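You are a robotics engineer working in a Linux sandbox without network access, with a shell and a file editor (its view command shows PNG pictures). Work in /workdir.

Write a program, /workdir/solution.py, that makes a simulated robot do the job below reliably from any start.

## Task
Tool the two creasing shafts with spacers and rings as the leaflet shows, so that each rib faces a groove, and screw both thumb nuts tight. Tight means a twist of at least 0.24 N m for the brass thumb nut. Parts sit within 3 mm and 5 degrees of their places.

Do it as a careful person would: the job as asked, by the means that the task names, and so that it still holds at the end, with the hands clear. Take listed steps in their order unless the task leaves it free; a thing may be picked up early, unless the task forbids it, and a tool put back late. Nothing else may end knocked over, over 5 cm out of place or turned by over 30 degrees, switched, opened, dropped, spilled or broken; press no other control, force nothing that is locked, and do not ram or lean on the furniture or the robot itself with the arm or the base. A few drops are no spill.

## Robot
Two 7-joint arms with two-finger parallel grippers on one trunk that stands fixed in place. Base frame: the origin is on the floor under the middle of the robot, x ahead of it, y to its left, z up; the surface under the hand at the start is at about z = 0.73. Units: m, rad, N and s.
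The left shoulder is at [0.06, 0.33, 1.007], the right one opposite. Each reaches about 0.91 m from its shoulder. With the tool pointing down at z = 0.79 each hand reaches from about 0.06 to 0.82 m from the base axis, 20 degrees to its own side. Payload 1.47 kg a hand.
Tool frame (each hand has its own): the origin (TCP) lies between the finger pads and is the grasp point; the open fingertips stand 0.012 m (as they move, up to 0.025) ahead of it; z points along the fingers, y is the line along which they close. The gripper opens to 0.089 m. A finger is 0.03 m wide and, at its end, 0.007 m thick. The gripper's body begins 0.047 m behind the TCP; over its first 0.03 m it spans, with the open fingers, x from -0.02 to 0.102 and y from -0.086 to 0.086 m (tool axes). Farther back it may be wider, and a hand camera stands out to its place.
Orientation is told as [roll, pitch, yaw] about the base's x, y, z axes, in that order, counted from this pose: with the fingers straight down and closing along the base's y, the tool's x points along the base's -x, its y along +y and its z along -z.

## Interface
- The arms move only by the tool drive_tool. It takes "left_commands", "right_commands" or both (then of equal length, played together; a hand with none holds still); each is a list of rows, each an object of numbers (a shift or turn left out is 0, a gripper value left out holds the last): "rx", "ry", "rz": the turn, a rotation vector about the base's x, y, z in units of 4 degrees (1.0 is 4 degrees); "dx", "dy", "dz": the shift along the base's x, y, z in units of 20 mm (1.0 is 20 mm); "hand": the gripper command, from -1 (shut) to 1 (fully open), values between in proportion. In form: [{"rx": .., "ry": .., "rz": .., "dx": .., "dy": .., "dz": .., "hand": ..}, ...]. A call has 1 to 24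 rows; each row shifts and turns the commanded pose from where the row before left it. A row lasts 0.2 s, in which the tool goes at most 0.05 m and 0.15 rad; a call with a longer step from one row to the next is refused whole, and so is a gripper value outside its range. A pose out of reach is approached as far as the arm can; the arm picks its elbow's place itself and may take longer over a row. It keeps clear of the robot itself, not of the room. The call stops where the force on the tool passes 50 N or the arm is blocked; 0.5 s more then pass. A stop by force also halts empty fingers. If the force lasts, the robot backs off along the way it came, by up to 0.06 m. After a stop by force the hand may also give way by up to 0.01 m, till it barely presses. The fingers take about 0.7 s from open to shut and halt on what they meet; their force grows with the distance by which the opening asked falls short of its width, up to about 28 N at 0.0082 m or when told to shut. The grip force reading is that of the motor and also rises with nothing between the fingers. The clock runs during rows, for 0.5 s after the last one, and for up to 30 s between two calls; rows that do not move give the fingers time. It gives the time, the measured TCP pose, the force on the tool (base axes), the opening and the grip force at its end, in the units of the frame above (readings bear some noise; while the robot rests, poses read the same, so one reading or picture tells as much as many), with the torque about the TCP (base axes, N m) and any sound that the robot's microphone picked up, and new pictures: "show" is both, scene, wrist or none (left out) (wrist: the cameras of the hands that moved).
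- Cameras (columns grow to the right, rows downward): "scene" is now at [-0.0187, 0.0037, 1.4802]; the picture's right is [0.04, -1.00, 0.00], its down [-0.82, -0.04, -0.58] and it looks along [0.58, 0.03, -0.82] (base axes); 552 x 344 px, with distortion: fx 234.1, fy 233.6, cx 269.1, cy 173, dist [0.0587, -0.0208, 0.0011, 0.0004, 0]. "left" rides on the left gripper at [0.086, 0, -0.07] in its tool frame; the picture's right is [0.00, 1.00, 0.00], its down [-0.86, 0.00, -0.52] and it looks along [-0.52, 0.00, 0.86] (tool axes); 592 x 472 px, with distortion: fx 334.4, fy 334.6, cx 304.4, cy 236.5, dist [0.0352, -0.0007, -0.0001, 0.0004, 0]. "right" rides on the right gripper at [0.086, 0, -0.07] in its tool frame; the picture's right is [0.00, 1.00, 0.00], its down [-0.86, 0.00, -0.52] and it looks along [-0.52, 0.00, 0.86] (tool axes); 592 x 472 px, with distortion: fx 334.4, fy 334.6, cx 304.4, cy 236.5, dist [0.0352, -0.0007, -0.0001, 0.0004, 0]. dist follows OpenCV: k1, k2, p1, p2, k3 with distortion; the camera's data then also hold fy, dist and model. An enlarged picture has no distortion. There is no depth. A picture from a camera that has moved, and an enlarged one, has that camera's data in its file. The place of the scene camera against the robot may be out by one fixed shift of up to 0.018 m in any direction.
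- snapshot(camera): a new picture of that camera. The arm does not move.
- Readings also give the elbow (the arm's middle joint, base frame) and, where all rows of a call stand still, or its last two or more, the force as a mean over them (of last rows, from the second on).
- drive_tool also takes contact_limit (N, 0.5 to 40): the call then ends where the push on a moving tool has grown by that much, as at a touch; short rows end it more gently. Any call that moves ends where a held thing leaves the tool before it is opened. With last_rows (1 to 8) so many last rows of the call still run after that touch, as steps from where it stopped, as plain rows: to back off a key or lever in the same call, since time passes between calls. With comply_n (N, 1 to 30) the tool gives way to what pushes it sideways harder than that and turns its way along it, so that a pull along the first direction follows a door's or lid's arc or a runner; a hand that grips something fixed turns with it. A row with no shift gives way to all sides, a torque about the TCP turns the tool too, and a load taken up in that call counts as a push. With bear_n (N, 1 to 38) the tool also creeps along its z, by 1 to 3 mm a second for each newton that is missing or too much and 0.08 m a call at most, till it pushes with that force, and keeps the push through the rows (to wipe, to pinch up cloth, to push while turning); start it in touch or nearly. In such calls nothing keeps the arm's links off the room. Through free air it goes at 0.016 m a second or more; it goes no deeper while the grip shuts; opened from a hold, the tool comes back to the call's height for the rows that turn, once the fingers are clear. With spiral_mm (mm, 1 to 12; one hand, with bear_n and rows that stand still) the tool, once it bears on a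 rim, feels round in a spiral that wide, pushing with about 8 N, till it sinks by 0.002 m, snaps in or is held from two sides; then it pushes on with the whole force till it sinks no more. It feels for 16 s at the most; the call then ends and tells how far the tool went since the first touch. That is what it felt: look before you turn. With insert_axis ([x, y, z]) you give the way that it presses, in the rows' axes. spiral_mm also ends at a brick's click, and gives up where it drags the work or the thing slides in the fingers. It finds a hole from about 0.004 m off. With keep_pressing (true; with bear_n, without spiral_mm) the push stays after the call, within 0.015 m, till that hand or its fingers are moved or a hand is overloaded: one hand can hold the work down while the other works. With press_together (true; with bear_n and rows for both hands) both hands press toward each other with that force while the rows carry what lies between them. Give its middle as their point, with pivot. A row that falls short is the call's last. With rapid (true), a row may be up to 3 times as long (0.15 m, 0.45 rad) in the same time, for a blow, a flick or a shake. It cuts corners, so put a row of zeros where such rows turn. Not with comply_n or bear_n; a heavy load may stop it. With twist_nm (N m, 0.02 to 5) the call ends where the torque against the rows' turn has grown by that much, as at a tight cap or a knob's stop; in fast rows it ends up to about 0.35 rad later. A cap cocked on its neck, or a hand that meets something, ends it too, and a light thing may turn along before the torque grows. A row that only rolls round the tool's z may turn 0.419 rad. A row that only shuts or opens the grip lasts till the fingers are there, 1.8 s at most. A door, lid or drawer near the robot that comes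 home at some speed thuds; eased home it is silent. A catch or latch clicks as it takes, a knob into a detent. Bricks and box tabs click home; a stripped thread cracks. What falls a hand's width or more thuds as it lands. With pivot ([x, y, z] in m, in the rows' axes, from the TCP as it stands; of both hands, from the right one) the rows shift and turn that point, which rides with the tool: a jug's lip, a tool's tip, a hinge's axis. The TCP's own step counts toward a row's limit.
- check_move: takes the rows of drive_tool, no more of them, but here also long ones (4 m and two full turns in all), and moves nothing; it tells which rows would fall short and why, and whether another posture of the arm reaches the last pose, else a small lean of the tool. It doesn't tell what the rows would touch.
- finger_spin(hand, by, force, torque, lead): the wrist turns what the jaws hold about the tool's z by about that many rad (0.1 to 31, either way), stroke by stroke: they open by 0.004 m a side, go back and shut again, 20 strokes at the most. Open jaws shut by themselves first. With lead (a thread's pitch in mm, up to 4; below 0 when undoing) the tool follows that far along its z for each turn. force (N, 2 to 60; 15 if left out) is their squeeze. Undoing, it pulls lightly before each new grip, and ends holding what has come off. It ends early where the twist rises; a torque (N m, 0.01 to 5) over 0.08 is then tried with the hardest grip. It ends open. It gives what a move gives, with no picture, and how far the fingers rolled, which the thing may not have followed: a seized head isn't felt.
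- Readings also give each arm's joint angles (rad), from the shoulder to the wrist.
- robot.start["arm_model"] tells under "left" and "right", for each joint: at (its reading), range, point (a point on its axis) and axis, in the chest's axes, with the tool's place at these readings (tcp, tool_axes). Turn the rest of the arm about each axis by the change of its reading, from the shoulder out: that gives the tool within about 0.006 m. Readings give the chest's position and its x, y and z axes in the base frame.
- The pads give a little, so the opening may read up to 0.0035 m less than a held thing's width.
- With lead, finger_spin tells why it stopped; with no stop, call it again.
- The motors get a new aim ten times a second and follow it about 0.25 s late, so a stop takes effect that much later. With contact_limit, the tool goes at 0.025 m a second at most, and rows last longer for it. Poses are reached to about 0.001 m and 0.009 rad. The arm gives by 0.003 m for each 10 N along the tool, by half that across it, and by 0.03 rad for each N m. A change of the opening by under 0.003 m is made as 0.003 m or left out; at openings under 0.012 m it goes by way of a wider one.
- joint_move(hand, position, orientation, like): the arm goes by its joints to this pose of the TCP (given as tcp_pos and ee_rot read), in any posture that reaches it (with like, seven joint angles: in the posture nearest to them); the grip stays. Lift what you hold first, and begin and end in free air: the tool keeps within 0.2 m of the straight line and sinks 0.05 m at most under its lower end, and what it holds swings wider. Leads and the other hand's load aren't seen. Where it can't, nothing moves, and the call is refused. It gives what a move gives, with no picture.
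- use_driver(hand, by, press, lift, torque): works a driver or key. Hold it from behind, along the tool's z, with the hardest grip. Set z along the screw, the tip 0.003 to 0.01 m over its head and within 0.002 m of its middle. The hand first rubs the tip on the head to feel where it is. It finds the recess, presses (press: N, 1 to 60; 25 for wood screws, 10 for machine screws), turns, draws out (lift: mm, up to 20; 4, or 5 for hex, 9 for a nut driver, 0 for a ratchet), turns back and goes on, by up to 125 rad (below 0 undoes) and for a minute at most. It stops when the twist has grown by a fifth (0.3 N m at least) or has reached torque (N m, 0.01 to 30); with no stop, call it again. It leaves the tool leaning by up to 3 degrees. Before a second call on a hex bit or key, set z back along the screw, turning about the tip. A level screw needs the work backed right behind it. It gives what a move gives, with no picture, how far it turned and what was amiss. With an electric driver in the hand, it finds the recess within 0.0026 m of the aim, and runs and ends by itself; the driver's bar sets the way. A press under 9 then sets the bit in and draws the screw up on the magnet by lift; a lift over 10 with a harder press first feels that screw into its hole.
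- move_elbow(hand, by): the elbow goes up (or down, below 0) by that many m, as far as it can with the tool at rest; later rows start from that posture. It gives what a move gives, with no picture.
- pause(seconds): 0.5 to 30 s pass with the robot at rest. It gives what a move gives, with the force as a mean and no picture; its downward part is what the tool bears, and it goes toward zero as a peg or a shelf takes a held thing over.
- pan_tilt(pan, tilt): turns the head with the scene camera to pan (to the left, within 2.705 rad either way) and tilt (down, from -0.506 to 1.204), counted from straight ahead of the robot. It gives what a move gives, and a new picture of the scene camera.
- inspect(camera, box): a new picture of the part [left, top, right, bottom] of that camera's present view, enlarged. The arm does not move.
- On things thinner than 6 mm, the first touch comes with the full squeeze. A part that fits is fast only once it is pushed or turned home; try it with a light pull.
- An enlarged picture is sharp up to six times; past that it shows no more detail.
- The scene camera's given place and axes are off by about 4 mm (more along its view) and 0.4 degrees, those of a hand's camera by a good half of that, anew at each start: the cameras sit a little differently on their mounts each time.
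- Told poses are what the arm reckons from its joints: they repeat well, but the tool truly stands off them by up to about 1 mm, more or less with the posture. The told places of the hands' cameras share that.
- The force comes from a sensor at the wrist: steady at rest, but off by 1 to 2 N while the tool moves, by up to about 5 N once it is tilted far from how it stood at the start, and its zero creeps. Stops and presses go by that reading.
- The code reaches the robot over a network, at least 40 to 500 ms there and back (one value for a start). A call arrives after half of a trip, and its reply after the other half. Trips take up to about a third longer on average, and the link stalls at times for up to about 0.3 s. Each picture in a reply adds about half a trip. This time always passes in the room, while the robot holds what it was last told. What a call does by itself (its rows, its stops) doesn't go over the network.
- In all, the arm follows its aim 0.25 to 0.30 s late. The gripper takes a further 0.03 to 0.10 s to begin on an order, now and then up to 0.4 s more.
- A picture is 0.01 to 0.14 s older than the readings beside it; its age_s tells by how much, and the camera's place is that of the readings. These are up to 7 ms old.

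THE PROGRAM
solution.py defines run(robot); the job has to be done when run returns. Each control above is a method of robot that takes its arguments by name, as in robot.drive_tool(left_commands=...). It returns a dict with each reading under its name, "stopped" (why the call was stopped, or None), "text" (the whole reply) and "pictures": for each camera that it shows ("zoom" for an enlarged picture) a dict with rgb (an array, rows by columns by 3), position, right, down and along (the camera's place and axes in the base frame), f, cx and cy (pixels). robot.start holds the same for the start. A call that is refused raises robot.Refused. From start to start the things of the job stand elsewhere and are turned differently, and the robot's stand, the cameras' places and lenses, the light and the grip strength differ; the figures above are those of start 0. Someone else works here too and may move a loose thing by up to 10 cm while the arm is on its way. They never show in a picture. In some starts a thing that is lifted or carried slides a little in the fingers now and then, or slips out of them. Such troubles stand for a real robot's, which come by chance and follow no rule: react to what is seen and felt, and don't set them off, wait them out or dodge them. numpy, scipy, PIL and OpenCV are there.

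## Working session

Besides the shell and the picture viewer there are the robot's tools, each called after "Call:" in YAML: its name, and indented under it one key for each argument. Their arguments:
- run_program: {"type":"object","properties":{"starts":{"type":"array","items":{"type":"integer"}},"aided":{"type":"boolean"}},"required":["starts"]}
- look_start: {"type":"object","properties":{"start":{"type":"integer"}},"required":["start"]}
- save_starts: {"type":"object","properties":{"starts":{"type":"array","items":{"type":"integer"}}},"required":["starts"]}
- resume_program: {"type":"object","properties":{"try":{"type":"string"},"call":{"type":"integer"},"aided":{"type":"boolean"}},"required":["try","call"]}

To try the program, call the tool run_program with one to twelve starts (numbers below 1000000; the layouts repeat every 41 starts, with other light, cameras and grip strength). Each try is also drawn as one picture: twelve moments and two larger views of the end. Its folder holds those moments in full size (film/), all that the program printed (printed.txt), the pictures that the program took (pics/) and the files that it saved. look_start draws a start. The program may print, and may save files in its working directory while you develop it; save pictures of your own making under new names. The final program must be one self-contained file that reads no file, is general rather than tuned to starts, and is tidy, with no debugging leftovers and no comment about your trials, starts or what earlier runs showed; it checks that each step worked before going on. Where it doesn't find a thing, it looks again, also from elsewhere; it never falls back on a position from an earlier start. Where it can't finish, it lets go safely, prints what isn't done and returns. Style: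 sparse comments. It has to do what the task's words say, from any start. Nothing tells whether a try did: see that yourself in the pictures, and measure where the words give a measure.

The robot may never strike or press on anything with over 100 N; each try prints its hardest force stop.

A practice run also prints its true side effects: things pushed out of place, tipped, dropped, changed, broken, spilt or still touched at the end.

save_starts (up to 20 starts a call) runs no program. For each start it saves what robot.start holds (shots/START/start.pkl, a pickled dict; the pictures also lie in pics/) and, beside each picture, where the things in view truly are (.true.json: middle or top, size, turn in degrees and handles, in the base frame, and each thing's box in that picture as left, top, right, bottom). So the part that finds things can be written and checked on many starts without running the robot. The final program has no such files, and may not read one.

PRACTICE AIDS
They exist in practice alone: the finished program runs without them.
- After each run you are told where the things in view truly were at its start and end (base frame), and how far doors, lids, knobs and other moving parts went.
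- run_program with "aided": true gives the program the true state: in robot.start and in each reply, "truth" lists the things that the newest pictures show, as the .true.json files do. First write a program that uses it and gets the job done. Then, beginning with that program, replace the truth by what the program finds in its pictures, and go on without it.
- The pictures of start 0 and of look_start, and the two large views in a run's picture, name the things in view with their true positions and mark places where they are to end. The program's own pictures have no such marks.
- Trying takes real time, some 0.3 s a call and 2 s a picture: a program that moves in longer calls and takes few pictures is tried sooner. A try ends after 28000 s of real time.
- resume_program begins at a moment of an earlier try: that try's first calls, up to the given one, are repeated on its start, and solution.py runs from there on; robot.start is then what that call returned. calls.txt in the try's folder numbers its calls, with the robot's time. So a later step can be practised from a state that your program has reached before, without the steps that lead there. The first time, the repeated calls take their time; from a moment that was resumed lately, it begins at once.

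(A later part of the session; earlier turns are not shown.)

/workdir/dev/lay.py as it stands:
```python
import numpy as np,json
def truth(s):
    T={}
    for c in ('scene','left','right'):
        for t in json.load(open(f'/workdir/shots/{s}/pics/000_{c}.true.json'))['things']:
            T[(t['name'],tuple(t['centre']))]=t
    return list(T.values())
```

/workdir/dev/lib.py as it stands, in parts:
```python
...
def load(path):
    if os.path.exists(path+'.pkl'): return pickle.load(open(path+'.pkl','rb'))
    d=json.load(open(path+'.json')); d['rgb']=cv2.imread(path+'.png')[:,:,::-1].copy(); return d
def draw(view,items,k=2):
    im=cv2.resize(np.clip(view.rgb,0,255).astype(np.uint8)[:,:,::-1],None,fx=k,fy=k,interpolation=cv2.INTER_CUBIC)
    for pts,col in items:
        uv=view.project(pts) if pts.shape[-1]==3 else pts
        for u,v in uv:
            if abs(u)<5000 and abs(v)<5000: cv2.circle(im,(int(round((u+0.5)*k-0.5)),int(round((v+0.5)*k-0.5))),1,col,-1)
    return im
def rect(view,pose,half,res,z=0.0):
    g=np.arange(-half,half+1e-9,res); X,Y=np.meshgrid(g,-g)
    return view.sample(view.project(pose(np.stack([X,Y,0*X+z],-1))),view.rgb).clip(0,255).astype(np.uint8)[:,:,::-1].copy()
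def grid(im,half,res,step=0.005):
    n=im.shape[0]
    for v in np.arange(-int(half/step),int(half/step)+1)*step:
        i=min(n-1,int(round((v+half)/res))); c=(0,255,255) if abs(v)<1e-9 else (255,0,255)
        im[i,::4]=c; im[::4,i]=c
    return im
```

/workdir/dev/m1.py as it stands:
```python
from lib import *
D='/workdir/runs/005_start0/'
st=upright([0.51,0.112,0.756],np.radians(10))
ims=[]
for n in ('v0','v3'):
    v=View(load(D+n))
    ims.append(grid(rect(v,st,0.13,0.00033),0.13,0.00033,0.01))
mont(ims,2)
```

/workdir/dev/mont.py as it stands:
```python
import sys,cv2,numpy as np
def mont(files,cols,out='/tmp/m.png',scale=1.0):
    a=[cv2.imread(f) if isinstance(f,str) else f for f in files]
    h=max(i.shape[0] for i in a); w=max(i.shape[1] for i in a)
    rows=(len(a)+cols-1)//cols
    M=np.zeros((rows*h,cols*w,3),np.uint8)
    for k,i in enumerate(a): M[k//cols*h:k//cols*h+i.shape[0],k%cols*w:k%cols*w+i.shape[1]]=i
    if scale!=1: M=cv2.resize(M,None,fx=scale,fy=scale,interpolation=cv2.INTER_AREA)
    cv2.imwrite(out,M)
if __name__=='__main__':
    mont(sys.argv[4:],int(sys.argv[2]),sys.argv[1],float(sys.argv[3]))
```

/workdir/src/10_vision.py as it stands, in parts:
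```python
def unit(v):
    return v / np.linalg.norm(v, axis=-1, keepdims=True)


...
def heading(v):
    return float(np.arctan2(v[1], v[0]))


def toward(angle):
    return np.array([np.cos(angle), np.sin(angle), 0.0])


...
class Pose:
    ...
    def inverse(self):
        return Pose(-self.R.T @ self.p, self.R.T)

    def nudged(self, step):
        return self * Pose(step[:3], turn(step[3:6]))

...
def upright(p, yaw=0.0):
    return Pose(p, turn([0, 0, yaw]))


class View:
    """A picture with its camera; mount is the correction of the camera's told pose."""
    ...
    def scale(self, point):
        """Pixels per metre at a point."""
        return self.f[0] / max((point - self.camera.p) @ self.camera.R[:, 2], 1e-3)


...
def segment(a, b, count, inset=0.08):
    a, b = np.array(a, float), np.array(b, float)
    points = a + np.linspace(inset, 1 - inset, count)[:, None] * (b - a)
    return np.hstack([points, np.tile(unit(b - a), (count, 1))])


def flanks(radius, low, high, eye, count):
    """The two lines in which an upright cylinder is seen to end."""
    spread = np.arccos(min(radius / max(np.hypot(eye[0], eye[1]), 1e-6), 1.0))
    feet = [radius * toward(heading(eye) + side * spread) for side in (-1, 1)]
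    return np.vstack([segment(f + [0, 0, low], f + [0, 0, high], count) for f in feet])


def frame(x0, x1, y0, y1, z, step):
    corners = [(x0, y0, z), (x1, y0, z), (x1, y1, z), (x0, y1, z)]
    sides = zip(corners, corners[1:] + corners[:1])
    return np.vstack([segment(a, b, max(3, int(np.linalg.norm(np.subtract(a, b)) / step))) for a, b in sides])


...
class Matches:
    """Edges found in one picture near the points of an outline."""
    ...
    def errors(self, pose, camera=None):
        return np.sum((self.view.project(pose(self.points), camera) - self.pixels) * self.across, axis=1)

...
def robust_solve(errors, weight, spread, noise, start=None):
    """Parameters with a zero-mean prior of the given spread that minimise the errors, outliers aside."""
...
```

Call:
run_program:
  starts: [14,10,35]
  aided: true

```text
start 14: the program ran to its end; ended at 88 s after 72 calls; force stops 0; side effects: none; picture: runs/009_start14/film.png
truly, at the start (base frame, m): creasing shaft stand middle [0.542, 0.0, 0.813], turned -90.0 degrees; red spacer middle [0.592, 0.301, 0.742], turned -67.0 degrees; rib ring middle [0.442, 0.223, 0.743], turned 57.0 degrees; green spacer middle [0.435, 0.378, 0.751], turned -78.0 degrees; rib ring middle [0.636, 0.145, 0.743], turned -56.0 degrees; blue spacer middle [0.388, 0.304, 0.746], turned 70.0 degrees; rib ring middle [0.624, 0.381, 0.743], turned 60.0 degrees; red spacer middle [0.59, 0.23, 0.742], turned 163.0 degrees; red spacer middle [0.48, -0.189, 0.742], turned 37.0 degrees; groove ring middle [0.414, -0.21, 0.743], turned 169.0 degrees; green spacer middle [0.38, -0.336, 0.751], turned 132.0 degrees; groove ring middle [0.643, -0.01, 0.743], turned 56.0 degrees; blue spacer middle [0.647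, -0.356, 0.746], turned -150.0 degrees; groove ring middle [0.656, -0.264, 0.743], turned -178.0 degrees; red spacer middle [0.561, -0.263, 0.742], turned 45.0 degrees; brass thumb nut middle [0.529, 0.189, 0.744], turned -4.0 degrees
truly, at the end (base frame, m): creasing shaft stand middle [0.542, 0.0, 0.813], turned -90.0 degrees; red spacer middle [0.592, 0.301, 0.742], turned -67.0 degrees; rib ring middle [0.442, 0.223, 0.743], turned 57.0 degrees; green spacer middle [0.435, 0.378, 0.751], turned -78.0 degrees; rib ring middle [0.636, 0.145, 0.743], turned -56.0 degrees; blue spacer middle [0.388, 0.304, 0.746], turned 70.0 degrees; rib ring middle [0.624, 0.381, 0.743], turned 60.0 degrees; red spacer middle [0.59, 0.23, 0.742], turned 163.0 degrees; red spacer middle [0.48, -0.189, 0.742], turned 37.0 degrees; groove ring middle [0.414, -0.21, 0.743], turned 169.0 degrees; green spacer middle [0.38, -0.336, 0.751], turned 132.0 degrees; groove ring middle [0.643, -0.01, 0.743], turned 56.0 degrees; blue spacer middle [0.647, -0.356, 0.746], turned -150.0 degrees; groove ring middle [0.656, -0.264, 0.743], turned -178.0 degrees; red spacer middle [0.561, -0.263, 0.742], turned 45.0 degrees; brass thumb nut middle [0.529, 0.189, 0.744], turned -4.0 degrees
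(3.4, [0.2805, 0.5606, 1.08], [0.002, 0.0, 2.452], [-0.2, 0.3, 0.3], [-0.05, -0.03, 0.01], 0.0888, 0.0, [-0.827, -0.539, 0.016, 2.213, 0.007, 1.47, -1.504], [])
(6.1, [0.2799, -0.5596, 1.0799], [0.0, 0.002, -2.45], [0.0, -0.2, 0.0], [0.01, 0.01, -0.01], 0.0888, 0.0, [-0.826, -0.545, 0.012, 2.218, 0.009, 1.466, -1.508], [])
(10.6, [0.5417, 0.0609, 1.0197], [-0.003, 0.0, 0.232], [-0.4, 0.3, 0.3], [-0.05, -0.07, 0.01], 0.0888, 0.0, [0.489, 0.253, 0.024, 1.571, -0.003, 1.314, -2.396], [])
(31.5, [0.5921, 0.3007, 0.9996], [0.0, 0.004, 0.59], [0.1, 0.4, -0.2], [-0.05, 0.0, 0.0], 0.0888, 0.0, [0.056, 0.195, -0.002, 1.705, 0.002, 1.243, -2.499], [])
(36.6, [0.4415, 0.2227, 1.0001], [0.0, 0.0, 0.37], [-0.2, 0.0, -0.2], [0.0, -0.04, -0.01], 0.0888, 0.2, [0.269, -0.265, 0.003, 2.222, 0.002, 1.185, -2.499], [])
(41.5, [0.4352, 0.3783, 1.0002], [-0.003, 0.001, 0.77], [0.1, 0.1, -0.5], [0.0, 0.0, -0.01], 0.0888, 0.1, [-0.12, -0.328, -0.009, 2.276, 0.002, 1.194, -2.501], [])
(46.1, [0.3875, 0.3035, 0.9999], [-0.002, -0.004, 0.563], [-0.1, 0.2, 0.1], [-0.05, -0.01, 0.01], 0.0888, 0.1, [0.072, -0.51, 0.009, 2.423, 0.003, 1.223, -2.501], [])
(51.8, [0.2794, 0.561, 1.08], [0.003, 0.004, 2.452], [0.1, 0.0, -0.8], [0.03, -0.01, 0.0], 0.0888, 0.0, [-0.827, -0.539, 0.01, 2.213, 0.009, 1.471, -1.51], [])
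(57.0, [0.5416, -0.0598, 1.0199], [0.004, -0.002, 1.253], [0.0, -0.1, -0.3], [0.0, 0.0, 0.01], 0.0888, 0.1, [0.506, 0.258, 0.005, 1.564, 0.002, 1.321, 2.398], [])
(72.3, [0.4133, -0.2103, 0.9999], [0.007, -0.002, -0.314], [-0.3, -0.2, 0.1], [0.01, -0.03, 0.01], 0.0888, 0.1, [0.335, -0.349, -0.009, 2.297, 0.0, 1.189, -2.501], [])
(77.3, [0.3799, -0.3362, 0.9998], [0.005, 0.001, -0.663], [0.2, -0.2, 0.0], [0.01, 0.05, 0.0], 0.0888, 0.1, [-0.01, -0.539, -0.009, 2.443, 0.0, 1.236, -2.498], [])
(82.5, [0.5615, -0.2629, 1.0004], [-0.003, 0.0, -0.505], [-0.2, -0.3, 0.4], [0.03, -0.03, 0.0], 0.0888, 0.1, [0.091, 0.103, 0.047, 1.822, -0.009, 1.218, -2.498], [])
(88.1, [0.2798, -0.5602, 1.0796], [-0.004, 0.0, -2.448], [0.2, -0.3, 0.2], [0.03, 0.04, -0.01], 0.0888, 0.0, [-0.824, -0.541, 0.01, 2.215, 0.007, 1.47, -1.51], [])

start 10: the program ran to its end; ended at 75 s after 67 calls; force stops 0; side effects: none; picture: runs/009_start10/film.png
truly, at the start (base frame, m): creasing shaft stand middle [0.435, -0.088, 0.813], turned 170.0 degrees; red spacer middle [0.301, 0.357, 0.741], turned 169.0 degrees; rib ring middle [0.398, 0.114, 0.743], turned 85.0 degrees; green spacer middle [0.498, 0.139, 0.751], turned -151.0 degrees; rib ring middle [0.57, 0.144, 0.743], turned -17.0 degrees; blue spacer middle [0.556, 0.315, 0.746], turned -127.0 degrees; rib ring middle [0.326, 0.154, 0.743], turned -80.0 degrees; red spacer middle [0.395, 0.237, 0.742], turned -4.0 degrees; red spacer middle [0.506, -0.282, 0.742], turned -175.0 degrees; groove ring middle [0.37, -0.312, 0.743], turned 169.0 degrees; green spacer middle [0.444, -0.315, 0.751], turned -139.0 degrees; groove ring middle [0.573, -0.306, 0.743], turned -121.0 degrees; blue spacer middle [0.334,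 -0.422, 0.746], turned 74.0 degrees; groove ring middle [0.287, -0.329, 0.743], turned -29.0 degrees; red spacer middle [0.503, -0.351, 0.742], turned 178.0 degrees; brass thumb nut middle [0.412, 0.327, 0.744], turned -109.0 degrees
truly, at the end (base frame, m): creasing shaft stand middle [0.435, -0.088, 0.813], turned 170.0 degrees; red spacer middle [0.301, 0.357, 0.741], turned 169.0 degrees; rib ring middle [0.398, 0.114, 0.743], turned 85.0 degrees; green spacer middle [0.498, 0.139, 0.751], turned -151.0 degrees; rib ring middle [0.57, 0.144, 0.743], turned -17.0 degrees; blue spacer middle [0.556, 0.315, 0.746], turned -127.0 degrees; rib ring middle [0.326, 0.154, 0.743], turned -80.0 degrees; red spacer middle [0.395, 0.237, 0.742], turned -4.0 degrees; red spacer middle [0.506, -0.282, 0.742], turned -175.0 degrees; groove ring middle [0.37, -0.312, 0.743], turned 169.0 degrees; green spacer middle [0.444, -0.315, 0.751], turned -139.0 degrees; groove ring middle [0.573, -0.306, 0.743], turned -121.0 degrees; blue spacer middle [0.334, -0.422, 0.746], turned 74.0 degrees; groove ring middle [0.287, -0.329, 0.743], turned -29.0 degrees; red spacer middle [0.503, -0.351, 0.742], turned 178.0 degrees; brass thumb nut middle [0.412, 0.327, 0.744], turned -109.0 degrees
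(2.5, [0.2797, 0.5601, 1.0802], [0.0, 0.0, 2.449], [-0.2, -0.4, -0.1], [0.05, 0.0, -0.01], 0.0888, 0.1, [-0.827, -0.543, 0.014, 2.217, 0.007, 1.468, -1.511], [])
(5.8, [0.2802, -0.5598, 1.08], [0.004, 0.002, -2.45], [0.3, 0.2, 0.0], [-0.04, 0.03, 0.01], 0.0888, 0.1, [-0.827, -0.546, 0.014, 2.22, 0.009, 1.464, -1.508], [])
(8.9, [0.4939, -0.0994, 1.0201], [0.004, -0.002, -0.043], [0.1, 0.2, 0.0], [-0.02, 0.02, -0.01], 0.0888, 0.1, [0.744, 0.494, 0.054, 1.225, -0.03, 1.428, -2.388], [])
(26.9, [0.3007, 0.3573, 0.9995], [0.0, 0.0, 0.757], [0.1, -0.3, 0.0], [0.06, 0.02, -0.01], 0.0888, 0.0, [-0.129, -0.848, 0.012, 2.623, 0.009, 1.365, -2.508], [])
(31.5, [0.3979, 0.1128, 0.9994], [0.003, -0.002, 0.069], [0.0, -0.3, -0.1], [0.05, 0.01, 0.0], 0.0888, 0.0, [0.565, -0.248, 0.007, 2.206, -0.002, 1.183, -2.499], [])
(36.0, [0.4117, 0.3277, 1.0], [-0.002, 0.0, 0.637], [0.1, -0.1, 0.1], [0.0, 0.02, 0.0], 0.0888, 0.0, [0.031, -0.422, -0.023, 2.354, -0.009, 1.208, -2.491], [])
(40.9, [0.2791, 0.5603, 1.08], [0.003, 0.002, 2.452], [0.0, -0.6, -0.1], [0.09, 0.01, 0.01], 0.0888, 0.0, [-0.826, -0.541, 0.01, 2.215, 0.007, 1.471, -1.506], [])
(46.2, [0.3757, -0.0775, 1.0197], [0.0, -0.002, 1.415], [0.2, 0.0, -0.1], [-0.01, 0.03, 0.0], 0.0888, 0.1, [0.59, -0.25, 0.077, 2.149, 0.021, 1.241, 2.382], [])
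(59.9, [0.3701, -0.3122, 1.0], [0.003, -0.002, -0.585], [0.0, 0.2, 0.0], [-0.03, 0.0, 0.0], 0.0888, 0.0, [0.068, -0.576, -0.01, 2.47, -0.003, 1.244, -2.498], [])
(64.0, [0.4444, -0.315, 0.9997], [0.0, 0.002, -0.6], [0.0, 0.3, -0.6], [-0.06, -0.01, 0.0], 0.0888, 0.1, [0.047, -0.304, -0.007, 2.257, -0.002, 1.192, -2.501], [])
(69.0, [0.3349, -0.4222, 1.0006], [0.0, -0.002, -0.963], [0.2, 0.3, -0.2], [-0.04, 0.03, 0.0], 0.0888, 0.0, [-0.279, -0.654, -0.035, 2.517, -0.023, 1.279, -2.478], [])
(74.6, [0.2805, -0.5605, 1.0808], [-0.002, 0.005, -2.449], [-0.1, 0.0, -0.1], [0.0, -0.01, 0.0], 0.0888, 0.0, [-0.822, -0.539, 0.007, 2.211, 0.009, 1.47, -1.508], [])

start 35: the program crashed; ended at 11 s after 8 calls; force stops 0; side effects: none; picture: runs/009_start35/film.png
truly, at the start (base frame, m): creasing shaft stand middle [0.573, -0.06, 0.813], turned 100.0 degrees; red spacer middle [0.463, 0.347, 0.742], turned 123.0 degrees; rib ring middle [0.744, 0.289, 0.743], turned 42.0 degrees; green spacer middle [0.526, 0.268, 0.751], turned 110.0 degrees; rib ring middle [0.691, 0.128, 0.743], turned -91.0 degrees; blue spacer middle [0.771, 0.117, 0.746], turned 114.0 degrees; rib ring middle [0.6, 0.213, 0.743], turned 95.0 degrees; red spacer middle [0.597, 0.15, 0.742], turned 76.0 degrees; red spacer middle [0.485, -0.386, 0.742], turned -172.0 degrees; groove ring middle [0.754, -0.309, 0.743], turned 29.0 degrees; green spacer middle [0.769, -0.134, 0.751], turned -82.0 degrees; groove ring middle [0.757, -0.045, 0.743], turned 176.0 degrees; blue spacer middle [0.615, -0.395, 0.746], turned 81.0 degrees; groove ring middle [0.757, -0.388, 0.743], turned 123.0 degrees; red spacer middle [0.722, 0.031, 0.742], turned 87.0 degrees; brass thumb nut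 middle [0.65, 0.275, 0.744], turned -9.0 degrees
truly, at the end (base frame, m): creasing shaft stand middle [0.573, -0.06, 0.813], turned 100.0 degrees; red spacer middle [0.463, 0.347, 0.742], turned 123.0 degrees; rib ring middle [0.744, 0.289, 0.743], turned 42.0 degrees; green spacer middle [0.526, 0.268, 0.751], turned 110.0 degrees; rib ring middle [0.691, 0.128, 0.743], turned -91.0 degrees; blue spacer middle [0.771, 0.117, 0.746], turned 114.0 degrees; rib ring middle [0.6, 0.213, 0.743], turned 95.0 degrees; red spacer middle [0.597, 0.15, 0.742], turned 76.0 degrees; red spacer middle [0.485, -0.386, 0.742], turned -172.0 degrees; groove ring middle [0.754, -0.309, 0.743], turned 29.0 degrees; green spacer middle [0.769, -0.134, 0.751], turned -82.0 degrees; groove ring middle [0.757, -0.045, 0.743], turned 176.0 degrees; blue spacer middle [0.615, -0.395, 0.746], turned 81.0 degrees; groove ring middle [0.757, -0.388, 0.743], turned 123.0 degrees; red spacer middle [0.722, 0.031, 0.742], turned 87.0 degrees; brass thumb nut middle [0.65, 0.275, 0.744], turned -9.0 degrees
(5.3, [0.2799, 0.56, 1.0801], [0.0, 0.0, 2.449], [0.2, -0.5, -0.3], [0.06, 0.03, -0.01], 0.0889, 0.1, [-0.824, -0.543, 0.01, 2.217, 0.005, 1.47, -1.506], [])
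(8.7, [0.2793, -0.5602, 1.0797], [0.002, 0.002, -2.452], [-0.2, -0.1, 0.0], [0.01, -0.02, 0.0], 0.0889, 0.0, [-0.826, -0.545, 0.01, 2.218, 0.007, 1.466, -1.506], [])
Traceback (most recent call last):
  File "solution.py", line 73, in run
    if k==0: jm(h,[s[0],s[1],1.02],phi)
             ~~^^^^^^^^^^^^^^^^^^^^^^^^
  File "solution.py", line 58, in jm
    r=b.call('joint_move',hand=h,position=[float(v) for v in p],orientation=[0,0,yaw],like=canon(h,p,yaw)); print(short(r,h)); return yaw
  File "solution.py", line 15, in call
    s.st=getattr(s.r,name)(**k); return s.st
         ~~~~~~~~~~~~~~~~~^^^^^
Refused: it found no way there; nothing moved
```

```bash
cd /workdir/dev; python3 m1.py; ls ../runs
```

```text
002_start1
004_start0
005_start0
006_start0
007_start0
008_start0
009_start10
009_start14
009_start35
```

View /tmp/m.png

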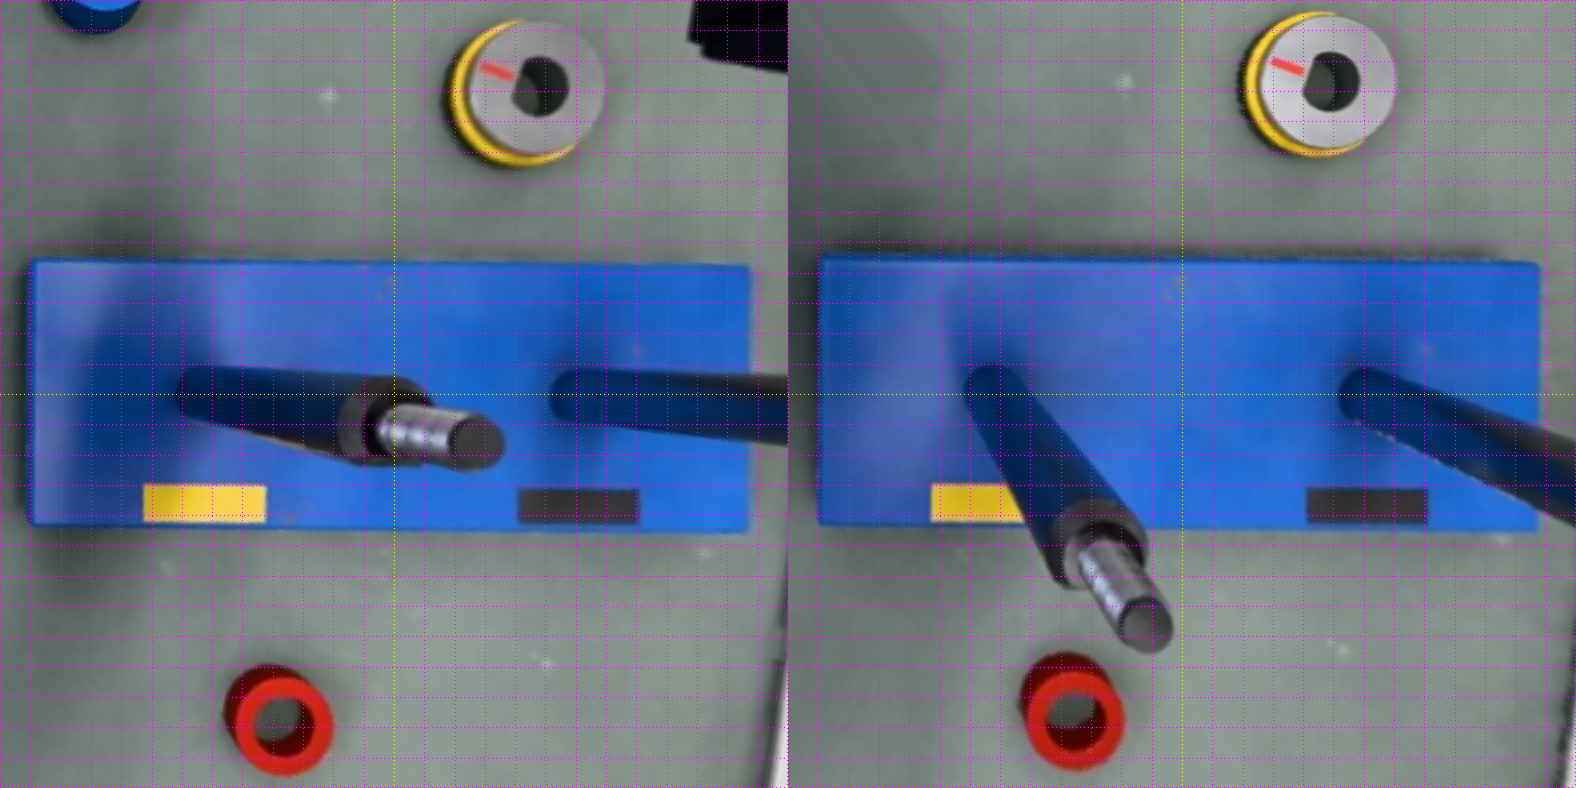

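```bash
cd /workdir/dev; cat > m2.py <<'E'
from lib import *
import sys
names=['hx','hy','sx','lx0','lx1','ly0','ly1','r','zs','r2','z2','rs','z3','rt','zt']
d0=np.array([0.1195,0.0445,0.062,0.042,0.082,0.030,0.042,0.010,0.109,0.007,0.114,0.005,0.133,0.0042,0.134])
def shape(d,eye,zoom):
    hx,hy,sx,lx0,lx1,ly0,ly1,r,zs,r2,z2,rs,z3,rt,zt=d
    o=[frame(-hx,hx,-hy,hy,0,0.006)[:0]]
    C=[(-hx,-hy,0),(hx,-hy,0),(hx,hy,0),(-hx,hy,0)]
    for (a,b,n,vis) in [(C[0],C[1],40,eye[1]>-0.045),(C[1],C[2],15,eye[0]<0.12),(C[2],C[3],40,eye[1]<0.045),(C[3],C[0],15,eye[0]>-0.12)]:
        if vis: o.append(segment(a,b,n))
    for s in (-1,1):
        L=[(s*lx0,-ly0,0),(s*lx1,-ly0,0),(s*lx1,-ly1,0),(s*lx0,-ly1,0)]
        for i in range(4): o.append(segment(L[i],L[(i+1)%4],(10,4)[i%2],0.15))
        e=eye-[s*0.062,0,0]; h=heading(e)
        parts=[flanks(rs,0.119,0.132,e,8)]
        if np.hypot(*e[:2])<0.12:
            parts+=[arc(rt,zt,h,np.pi,20),arc(r,zs,np.pi/2,2.1,24)[::1],arc(r2,z2,np.pi/2,2.1,24),arc(rs,z3,h,1.3,10)]
            for k in (2,3):
                P=parts[k]; parts[k]=P[np.cos(np.linspace(np.pi/2-2.1,np.pi/2+2.1,24)-h)>-0.3]
        for P in parts:
            P=P.copy(); P[:,0]+=s*sx; o.append(P)
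    return np.vstack(o)
def do(D,h,st,show):
    pics=[load(f'{D}/{h}_{t}{k}') for k in range(4) for t in ('v','vz')]
    x=np.zeros(6+4+len(d0))
    spread=np.r_[[0.003]*3,[0.005]*3,[0.002]*3,0.01,[0.001]*len(d0)]
    P=lambda x: st.nudged(np.r_[x[6:9],0,0,x[9]])
    for reach in (0.005,0.003,0.002,0.001,0.0007,0.0005):
        sp=spread.copy()
        if reach>0.0015: sp[10:]=0
        views=[View(p,x[:6]) for p in pics]; M=[]
        for v in views:
            eye=P(x).inverse()(v.camera.p); o=shape(d0+x[10:],eye,0)
            m=Matches(v,P(x),o,max(2.5,reach*v.scale(P(x)([0,0,0.06]))))
            m.idx=[np.argmin(np.linalg.norm(o[:,:3]-q,axis=1)) for q in m.points]; m.eye=eye; M.append(m)
        def err(y):
            out=[]
            for m in M:
                m.points=shape(d0+y[10:],m.eye,0)[m.idx,:3]; out.append(m.errors(P(y),m.view.told.nudged(y[:6])))
            return np.concatenate(out)
        x=robust_solve(err,np.concatenate([m.weight for m in M]),sp,max(0.7,reach*600),x)
    e=err(x)
    print(D[-8:],h,'mount',np.round(x[:3]*1000,2),np.round(np.degrees(x[3:6]),2),'stand',np.round(P(x).p,4),round(np.degrees(P(x).yaw),2),'med',np.round([np.median(np.abs(m.errors(P(x),m.view.told.nudged(x[:6])))) for m in M],2))
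    print('   ',' '.join(f'{n}={v*1000:.2f}' for n,v in zip(names,d0+x[10:])))
    if show:
        views=[View(p,x[:6]) for p in pics]
        mont([draw(v,[(P(x)(shape(d0+x[10:],m.eye,0)[:,:3]),(0,255,0)),(m.pixels,(0,0,255))],1) for v,m in list(zip(views,M))[:6]],3,scale=0.9)
do('/workdir/runs/009_start14','left',upright([0.542,0,0.756],-np.pi/2),1)
do('/workdir/runs/009_start14','right',upright([0.542,0,0.756],-np.pi/2),0)
do('/workdir/runs/009_start10','left',upright([0.435,-0.088,0.756],np.radians(170)),0)
do('/workdir/runs/009_start10','right',upright([0.435,-0.088,0.756],np.radians(170)),0)
E
time python3 m2.py
```

```text
_start14 left mount [-1.9   2.64 -3.91] [ 0.05  0.47 -0.59] stand [0.5433 0.001  0.7624] -89.4 med [0.24 0.52 0.49 0.87 0.32 0.64 0.45 0.47]
    hx=118.74 hy=44.53 sx=61.19 lx0=42.03 lx1=81.96 ly0=29.65 ly1=41.86 r=9.77 zs=109.48 r2=7.40 z2=113.73 rs=4.87 z3=134.49 rt=3.92 zt=134.80
_start14 right mount [ 2.05 -2.56  0.31] [ 0.21 -0.15  0.44] stand [ 5.418e-01 -1.000e-04  7.532e-01] -90.3 med [0.37 0.31 0.51 0.47 0.39 0.6  0.33 0.34]
    hx=119.08 hy=44.45 sx=61.71 lx0=41.83 lx1=81.56 ly0=30.05 ly1=42.04 r=9.87 zs=108.77 r2=7.42 z2=112.97 rs=4.96 z3=134.08 rt=3.98 zt=134.26
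_start10 left mount [ 0.43  2.09 -4.17] [-0.23  0.3  -0.14] stand [ 0.435  -0.0876  0.7579] 169.74 med [0.44 0.58 0.61 0.38 0.58 0.53 0.35 1.21]
    hx=119.37 hy=44.81 sx=61.90 lx0=41.52 lx1=82.04 ly0=29.76 ly1=42.28 r=9.87 zs=108.93 r2=7.53 z2=113.49 rs=4.95 z3=134.57 rt=4.00 zt=134.66
_start10 right mount [ 0.05  0.95 -6.99] [-0.26  0.09  0.1 ] stand [ 0.4351 -0.0879  0.7604] 169.75 med [0.48 0.38 0.31 0.41 0.55 1.32 0.32 0.41]
    hx=119.37 hy=44.77 sx=61.85 lx0=41.85 lx1=81.88 ly0=30.05 ly1=42.02 r=9.86 zs=108.76 r2=7.52 z2=113.24 rs=4.97 z3=134.14 rt=3.98 zt=134.40
real	0m6.298s
user	0m6.009s
sys	0m0.377s
```

View /tmp/m.png

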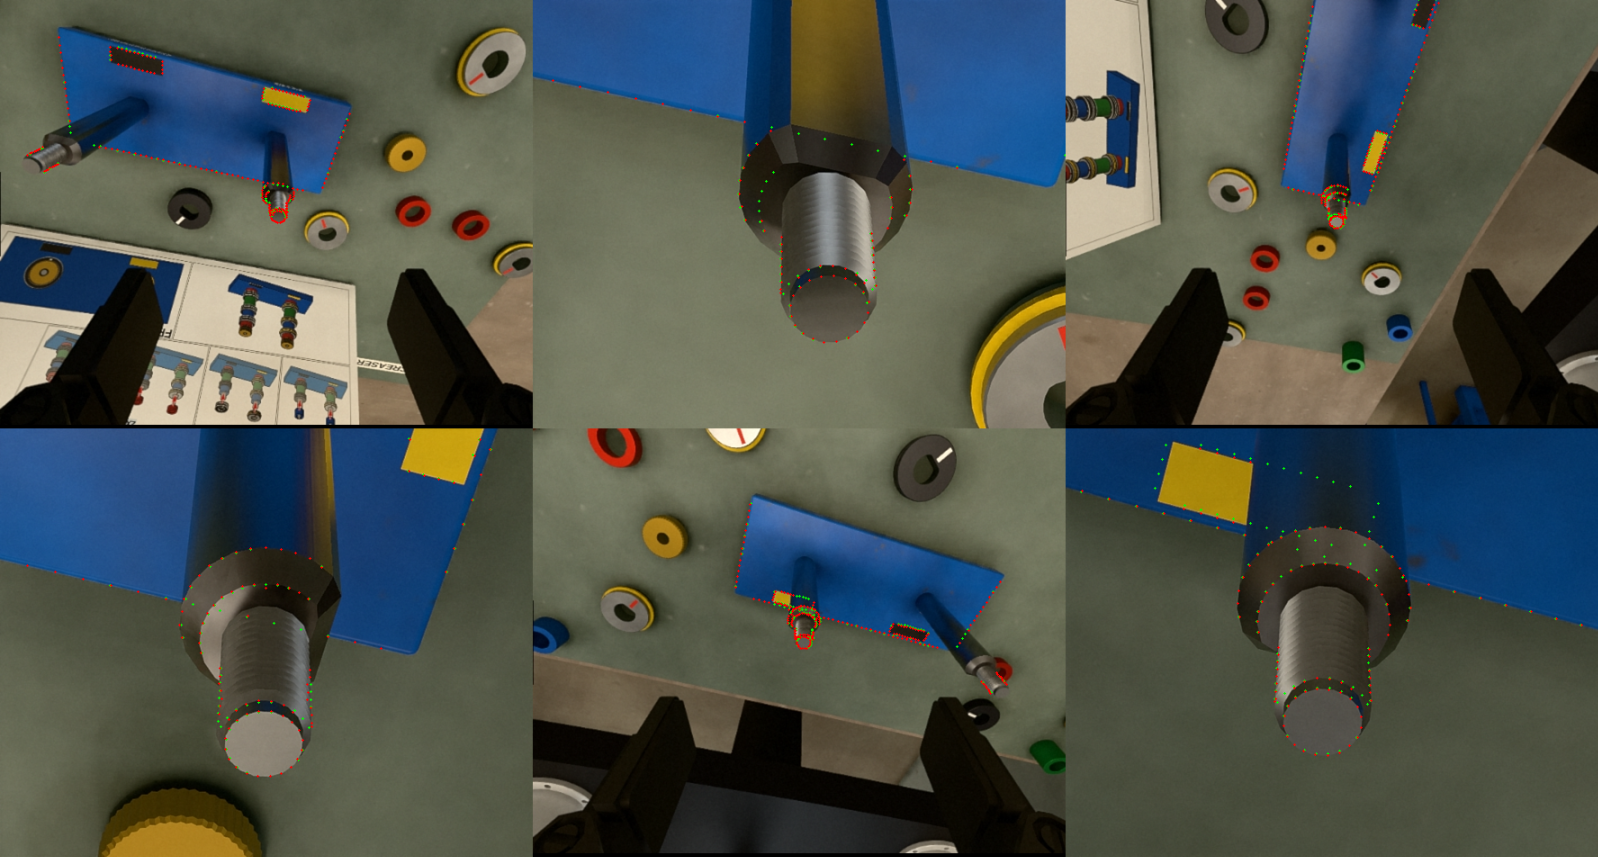

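```bash
cd /workdir
python3 dev/mont.py /tmp/m.png 5 0.55 runs/009_start14/*_pz*.png runs/009_start10/*_pz*.png runs/009_start14/s0.png; python3 dev/mont.py /tmp/m2.png 3 0.95 runs/009_start14/sz?.png runs/009_start10/sz?.png runs/009_start35/sz?.png; ls runs/009_start1?/*_pz*.png | tr '\n' ' '
```

```text
runs/009_start10/left_pz1.png runs/009_start10/left_pz15.png runs/009_start10/left_pz2.png runs/009_start10/right_pz10.png runs/009_start10/right_pz12.png runs/009_start10/right_pz9.png runs/009_start14/left_pz1.png runs/009_start14/left_pz2.png runs/009_start14/left_pz3.png runs/009_start14/left_pz5.png runs/009_start14/right_pz10.png runs/009_start14/right_pz14.png runs/009_start14/right_pz9.png 
```

View /tmp/m.png

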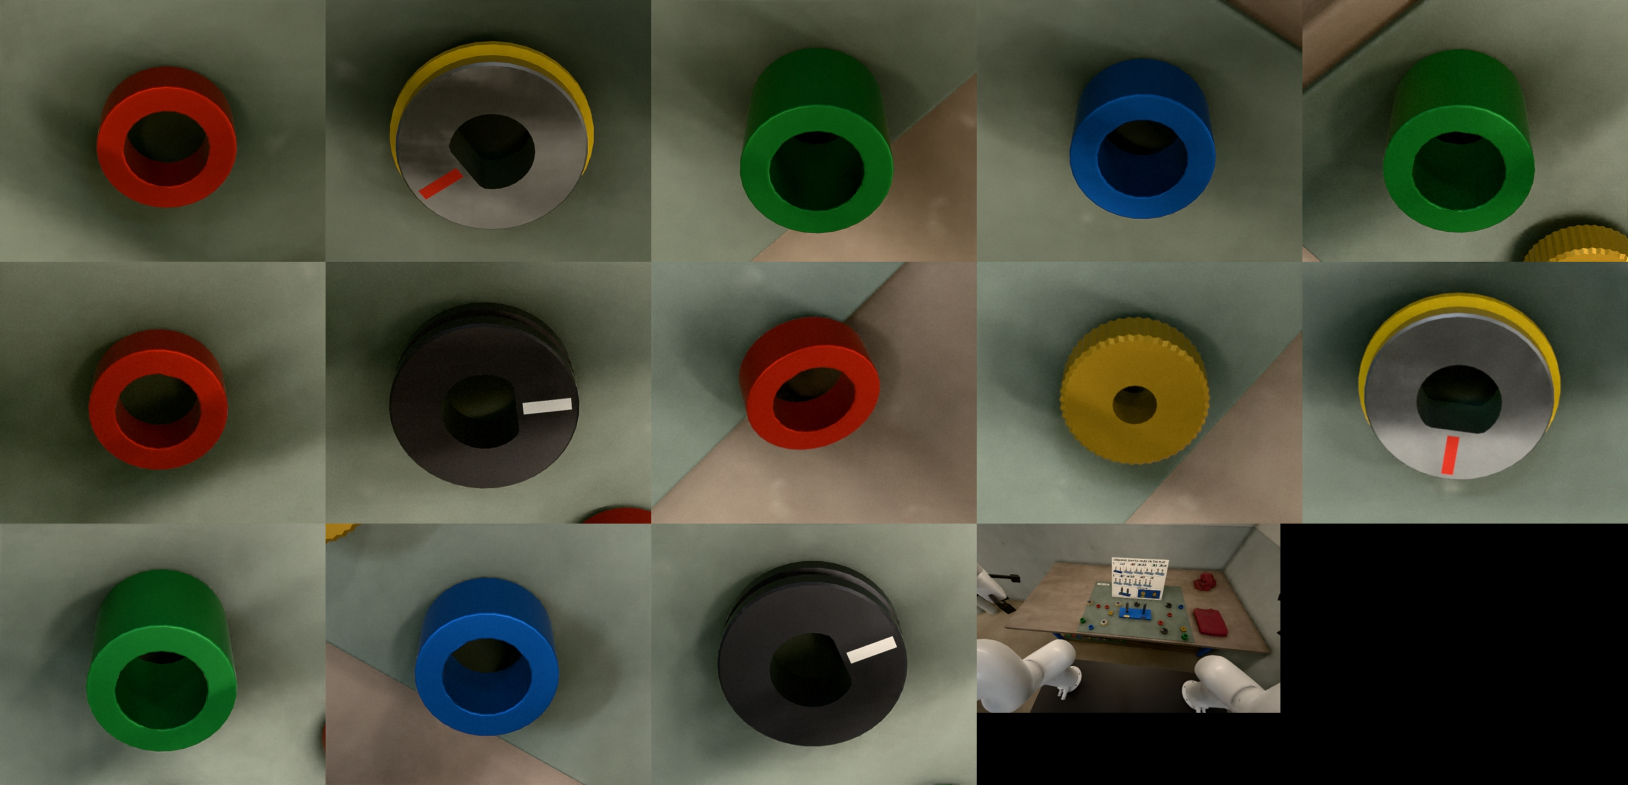

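View /tmp/m2.png

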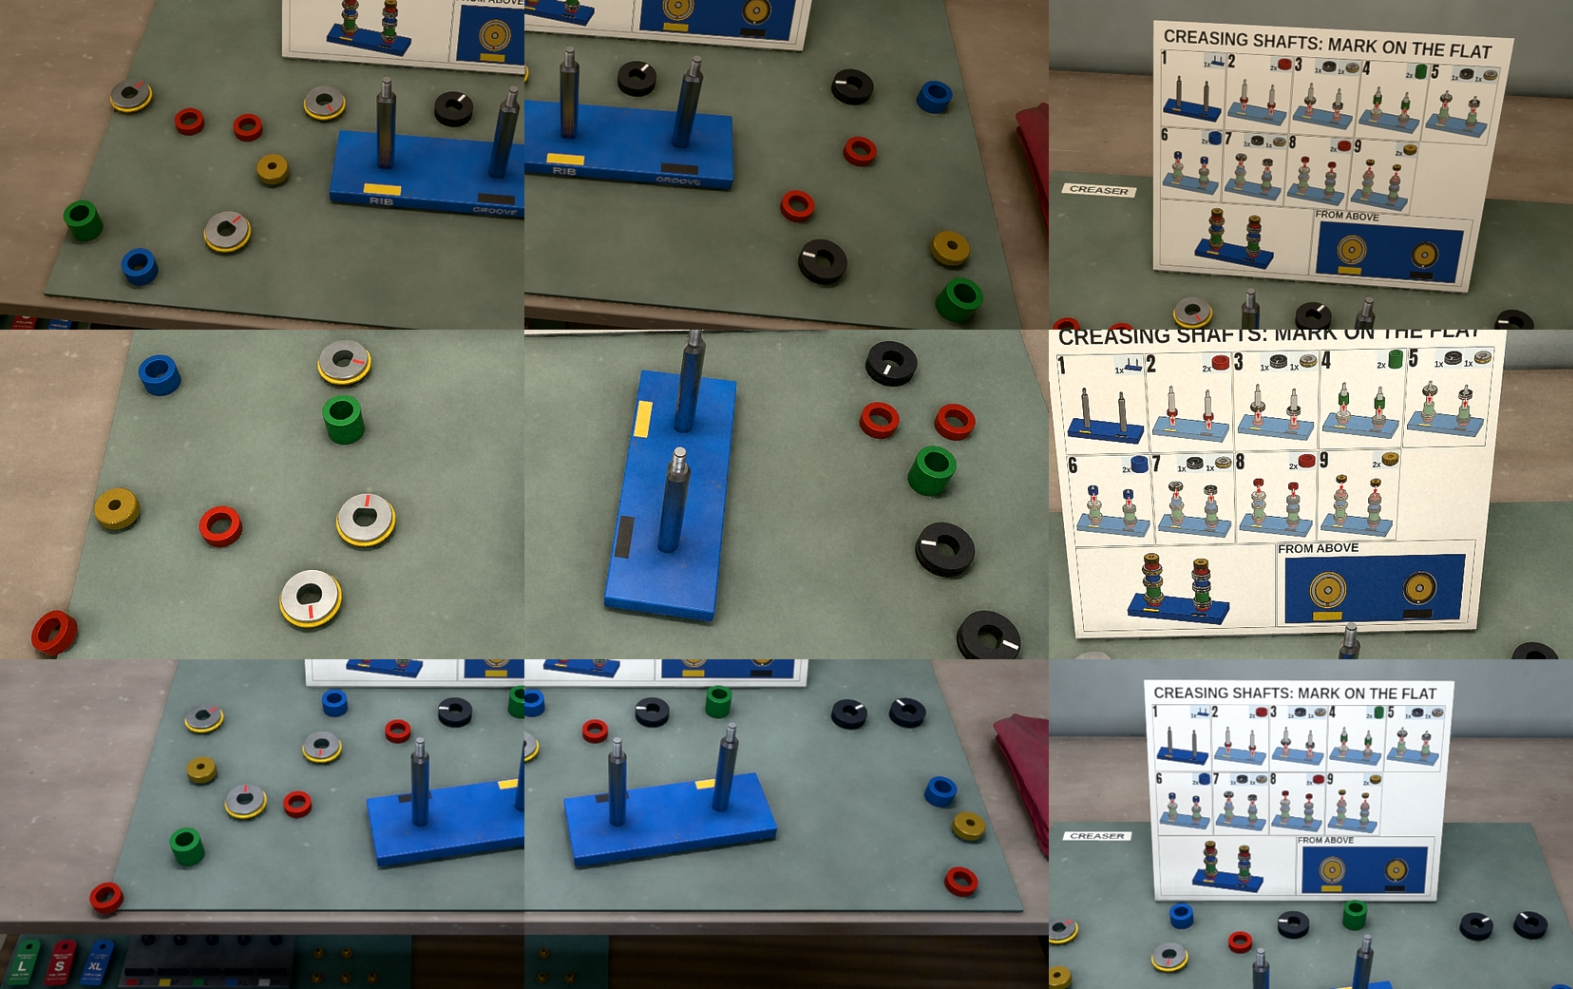

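```bash
cd /workdir; cat > src/20_stand.py <<'E'
# The stand's frame lies in the middle of its plate's top; the flats face its -y.
PLATE = np.array([0.12, 0.045, 0.02])
SHAFT_X = {"rib": -0.062, "groove": 0.062}
TIP = 0.1342


def label_outline(x):
    return frame(x - 0.02, x + 0.02, -0.042, -0.03, 0.0, 0.004)


def stand_shape(stacks=None):
    """Outline of the stand as seen from an eye; stacks holds the height of the parts on each shaft."""
    def shape(eye):
        x, y = PLATE[:2] - 0.0004
        pieces = [label_outline(at) for at in SHAFT_X.values()]
        for side in (-1, 1):
            if side * eye[1] < y:
                pieces.append(segment((-x, side * y, 0), (x, side * y, 0), 40, 0.02))
            if side * eye[0] < x:
                pieces.append(segment((side * x, -y, 0), (side * x, y, 0), 15, 0.05))
        outline = np.vstack(pieces)
        for name, at in SHAFT_X.items():
            stack = stacks[name] if stacks else 0.0
            outline = outline[~hidden_by_post(outline, eye, at, 0.011, TIP)]
            if stack:
                outline = outline[~hidden_by_post(outline, eye, at, 0.025, stack)]
        for name, at in SHAFT_X.items():
            if not stacks or stacks[name] < TIP - 0.01:
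                tip = tip_outline(eye - [at, 0, 0], not stacks or stacks[name] < 0.108)
                outline = np.vstack([outline, tip + [at, 0, 0, 0, 0, 0]])
        return outline
    return shape


def hidden_by_post(outline, eye, at, radius, height):
    share = np.linspace(0, 1, 24)[:, None, None] * min(height / max(eye[2], 1e-3), 1)
    path = outline[:, :3] + share * (eye - outline[:, :3])
    return np.any(np.hypot(path[..., 0] - at, path[..., 1]) < radius, axis=0)


def tip_outline(eye, bare):
    near = heading(eye)
    pieces = [flanks(0.00495, 0.119, 0.132, eye, 10), arc(0.004, TIP, count=24), arc(0.00495, 0.1338, near, 1.2, 8)]
    if bare:
        for radius, z in ((0.0099, 0.1088), (0.0075, 0.1132)):
            rim = arc(radius, z, np.pi / 2, 2.1, 24)
            pieces.append(rim[unit(rim[:, :2]) @ toward(near)[:2] > -0.3])
    return np.vstack(pieces)


def calibrate(pictures, stand, spread, stacks=None):
    """Mount correction of a hand's camera, with the stand's pose, from pictures at several turns of the wrist."""
    shape = stand_shape(stacks)
    spread = np.r_[0.003, 0.003, 0.005, [0.005] * 3, spread, spread, 0, 0, 0, spread * 8]
    x = np.zeros(12)
    for reach in (0.007, 0.005, 0.003, 0.002, 0.001, 0.0006):
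        pose = stand.nudged(x[6:])
        views = [View(p, x[:6]) for p in pictures]
        found = [Matches(v, pose, shape(pose.inverse()(v.camera.p)), max(2.5, reach * v.scale(pose.p))) for v in views]

        def errors(y):
            return np.concatenate([m.errors(stand.nudged(y[6:]), m.view.told.nudged(y[:6])) for m in found])

        x = robust_solve(errors, np.concatenate([m.weight for m in found]), spread, max(0.7, 500 * reach), x)
    return x[:6], stand.nudged(x[6:]), float(np.sum(np.abs(errors(x)) < 1.5)) / max(sum(m.visible for m in found), 1)
E
cd dev; cat > m3.py <<'E'
from lib import *
ST={'009_start14':upright([0.542,0,0.756],-np.pi/2),'009_start10':upright([0.435,-0.088,0.756],np.radians(170))}
ims=[]; MO={}
for r,st in ST.items():
    D='/workdir/runs/'+r; T=pickle.load(open(D+'/truth.pkl','rb'))
    for h in ('left','right'):
        pics=[load(f'{D}/{h}_{t}{k}') for k in range(4) for t in ('v','vz')]
        m,p,q=calibrate(pics,st,0.004); print(r,h,np.round(m[:3]*1e3,2),np.round(np.degrees(m[3:]),2),p.p.round(4),np.degrees(p.yaw).round(2),q)
        m2,p,q=calibrate(pics[::2],st,0.004); print('  unzoomed',np.round(m2[:3]*1e3,2),np.round(np.degrees(m2[3:]),2),p.p.round(4),np.degrees(p.yaw).round(2),q)
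        MO[r,h]=m
        for f in sorted(glob.glob(f'{D}/{h}_pz*.pkl')):
            t=T[int(f.split('pz')[1][:-4])]
            if 'spacer' in t['name'] and len(ims)%3: pass
            v=View(load(f[:-4]),m); H=t['size'][2]
            po=upright([*t['centre'][:2],0.736+H],np.radians(t['yaw']))
            if 'spacer' not in t['name'] or (r[-2:]=='14' and 'blue' in t['name']): ims.append(grid(rect(v,po,0.035,0.000135),0.035,0.000135))
pickle.dump(MO,open('/tmp/mo.pkl','wb'))
mont(ims,3)
E
time python3 m3.py
```

```text
009_start14 left [-2.14 -1.59 -0.3 ] [-0.17  0.54 -0.77] [5.435e-01 2.000e-04 7.560e-01] -89.25 0.897841726618705
  unzoomed [-0.79 -1.47 -0.37] [-0.17  0.14 -0.13] [5.427e-01 3.000e-04 7.560e-01] -90.01 0.9369369369369369
009_start14 right [ 2.03 -1.45 -2.96] [ 0.09 -0.14  0.45] [5.418e-01 1.000e-04 7.560e-01] -90.31 0.9035971223021583
  unzoomed [ 1.77 -1.23 -3.02] [0.12 0.01 0.07] [5.414e-01 1.000e-04 7.560e-01] -89.91 0.9459459459459459
009_start10 left [ 0.68  0.9  -2.37] [-0.24  0.22 -0.05] [ 0.4349 -0.0876  0.756 ] 169.69 0.8698140200286123
  unzoomed [ 0.92  0.93 -2.61] [-0.28  0.21 -0.04] [ 0.4349 -0.0875  0.756 ] 169.74 0.924924924924925
009_start10 right [ 0.17 -1.35 -3.13] [-0.24  0.05  0.08] [ 0.4353 -0.0879  0.756 ] 169.74 0.8677626876340243
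  unzoomed [ 0.49 -1.24 -3.47] [-0.24  0.06  0.08] [ 0.4352 -0.0879  0.756 ] 169.8 0.9377510040160643
real	0m2.771s
user	0m2.286s
sys	0m0.464s
```

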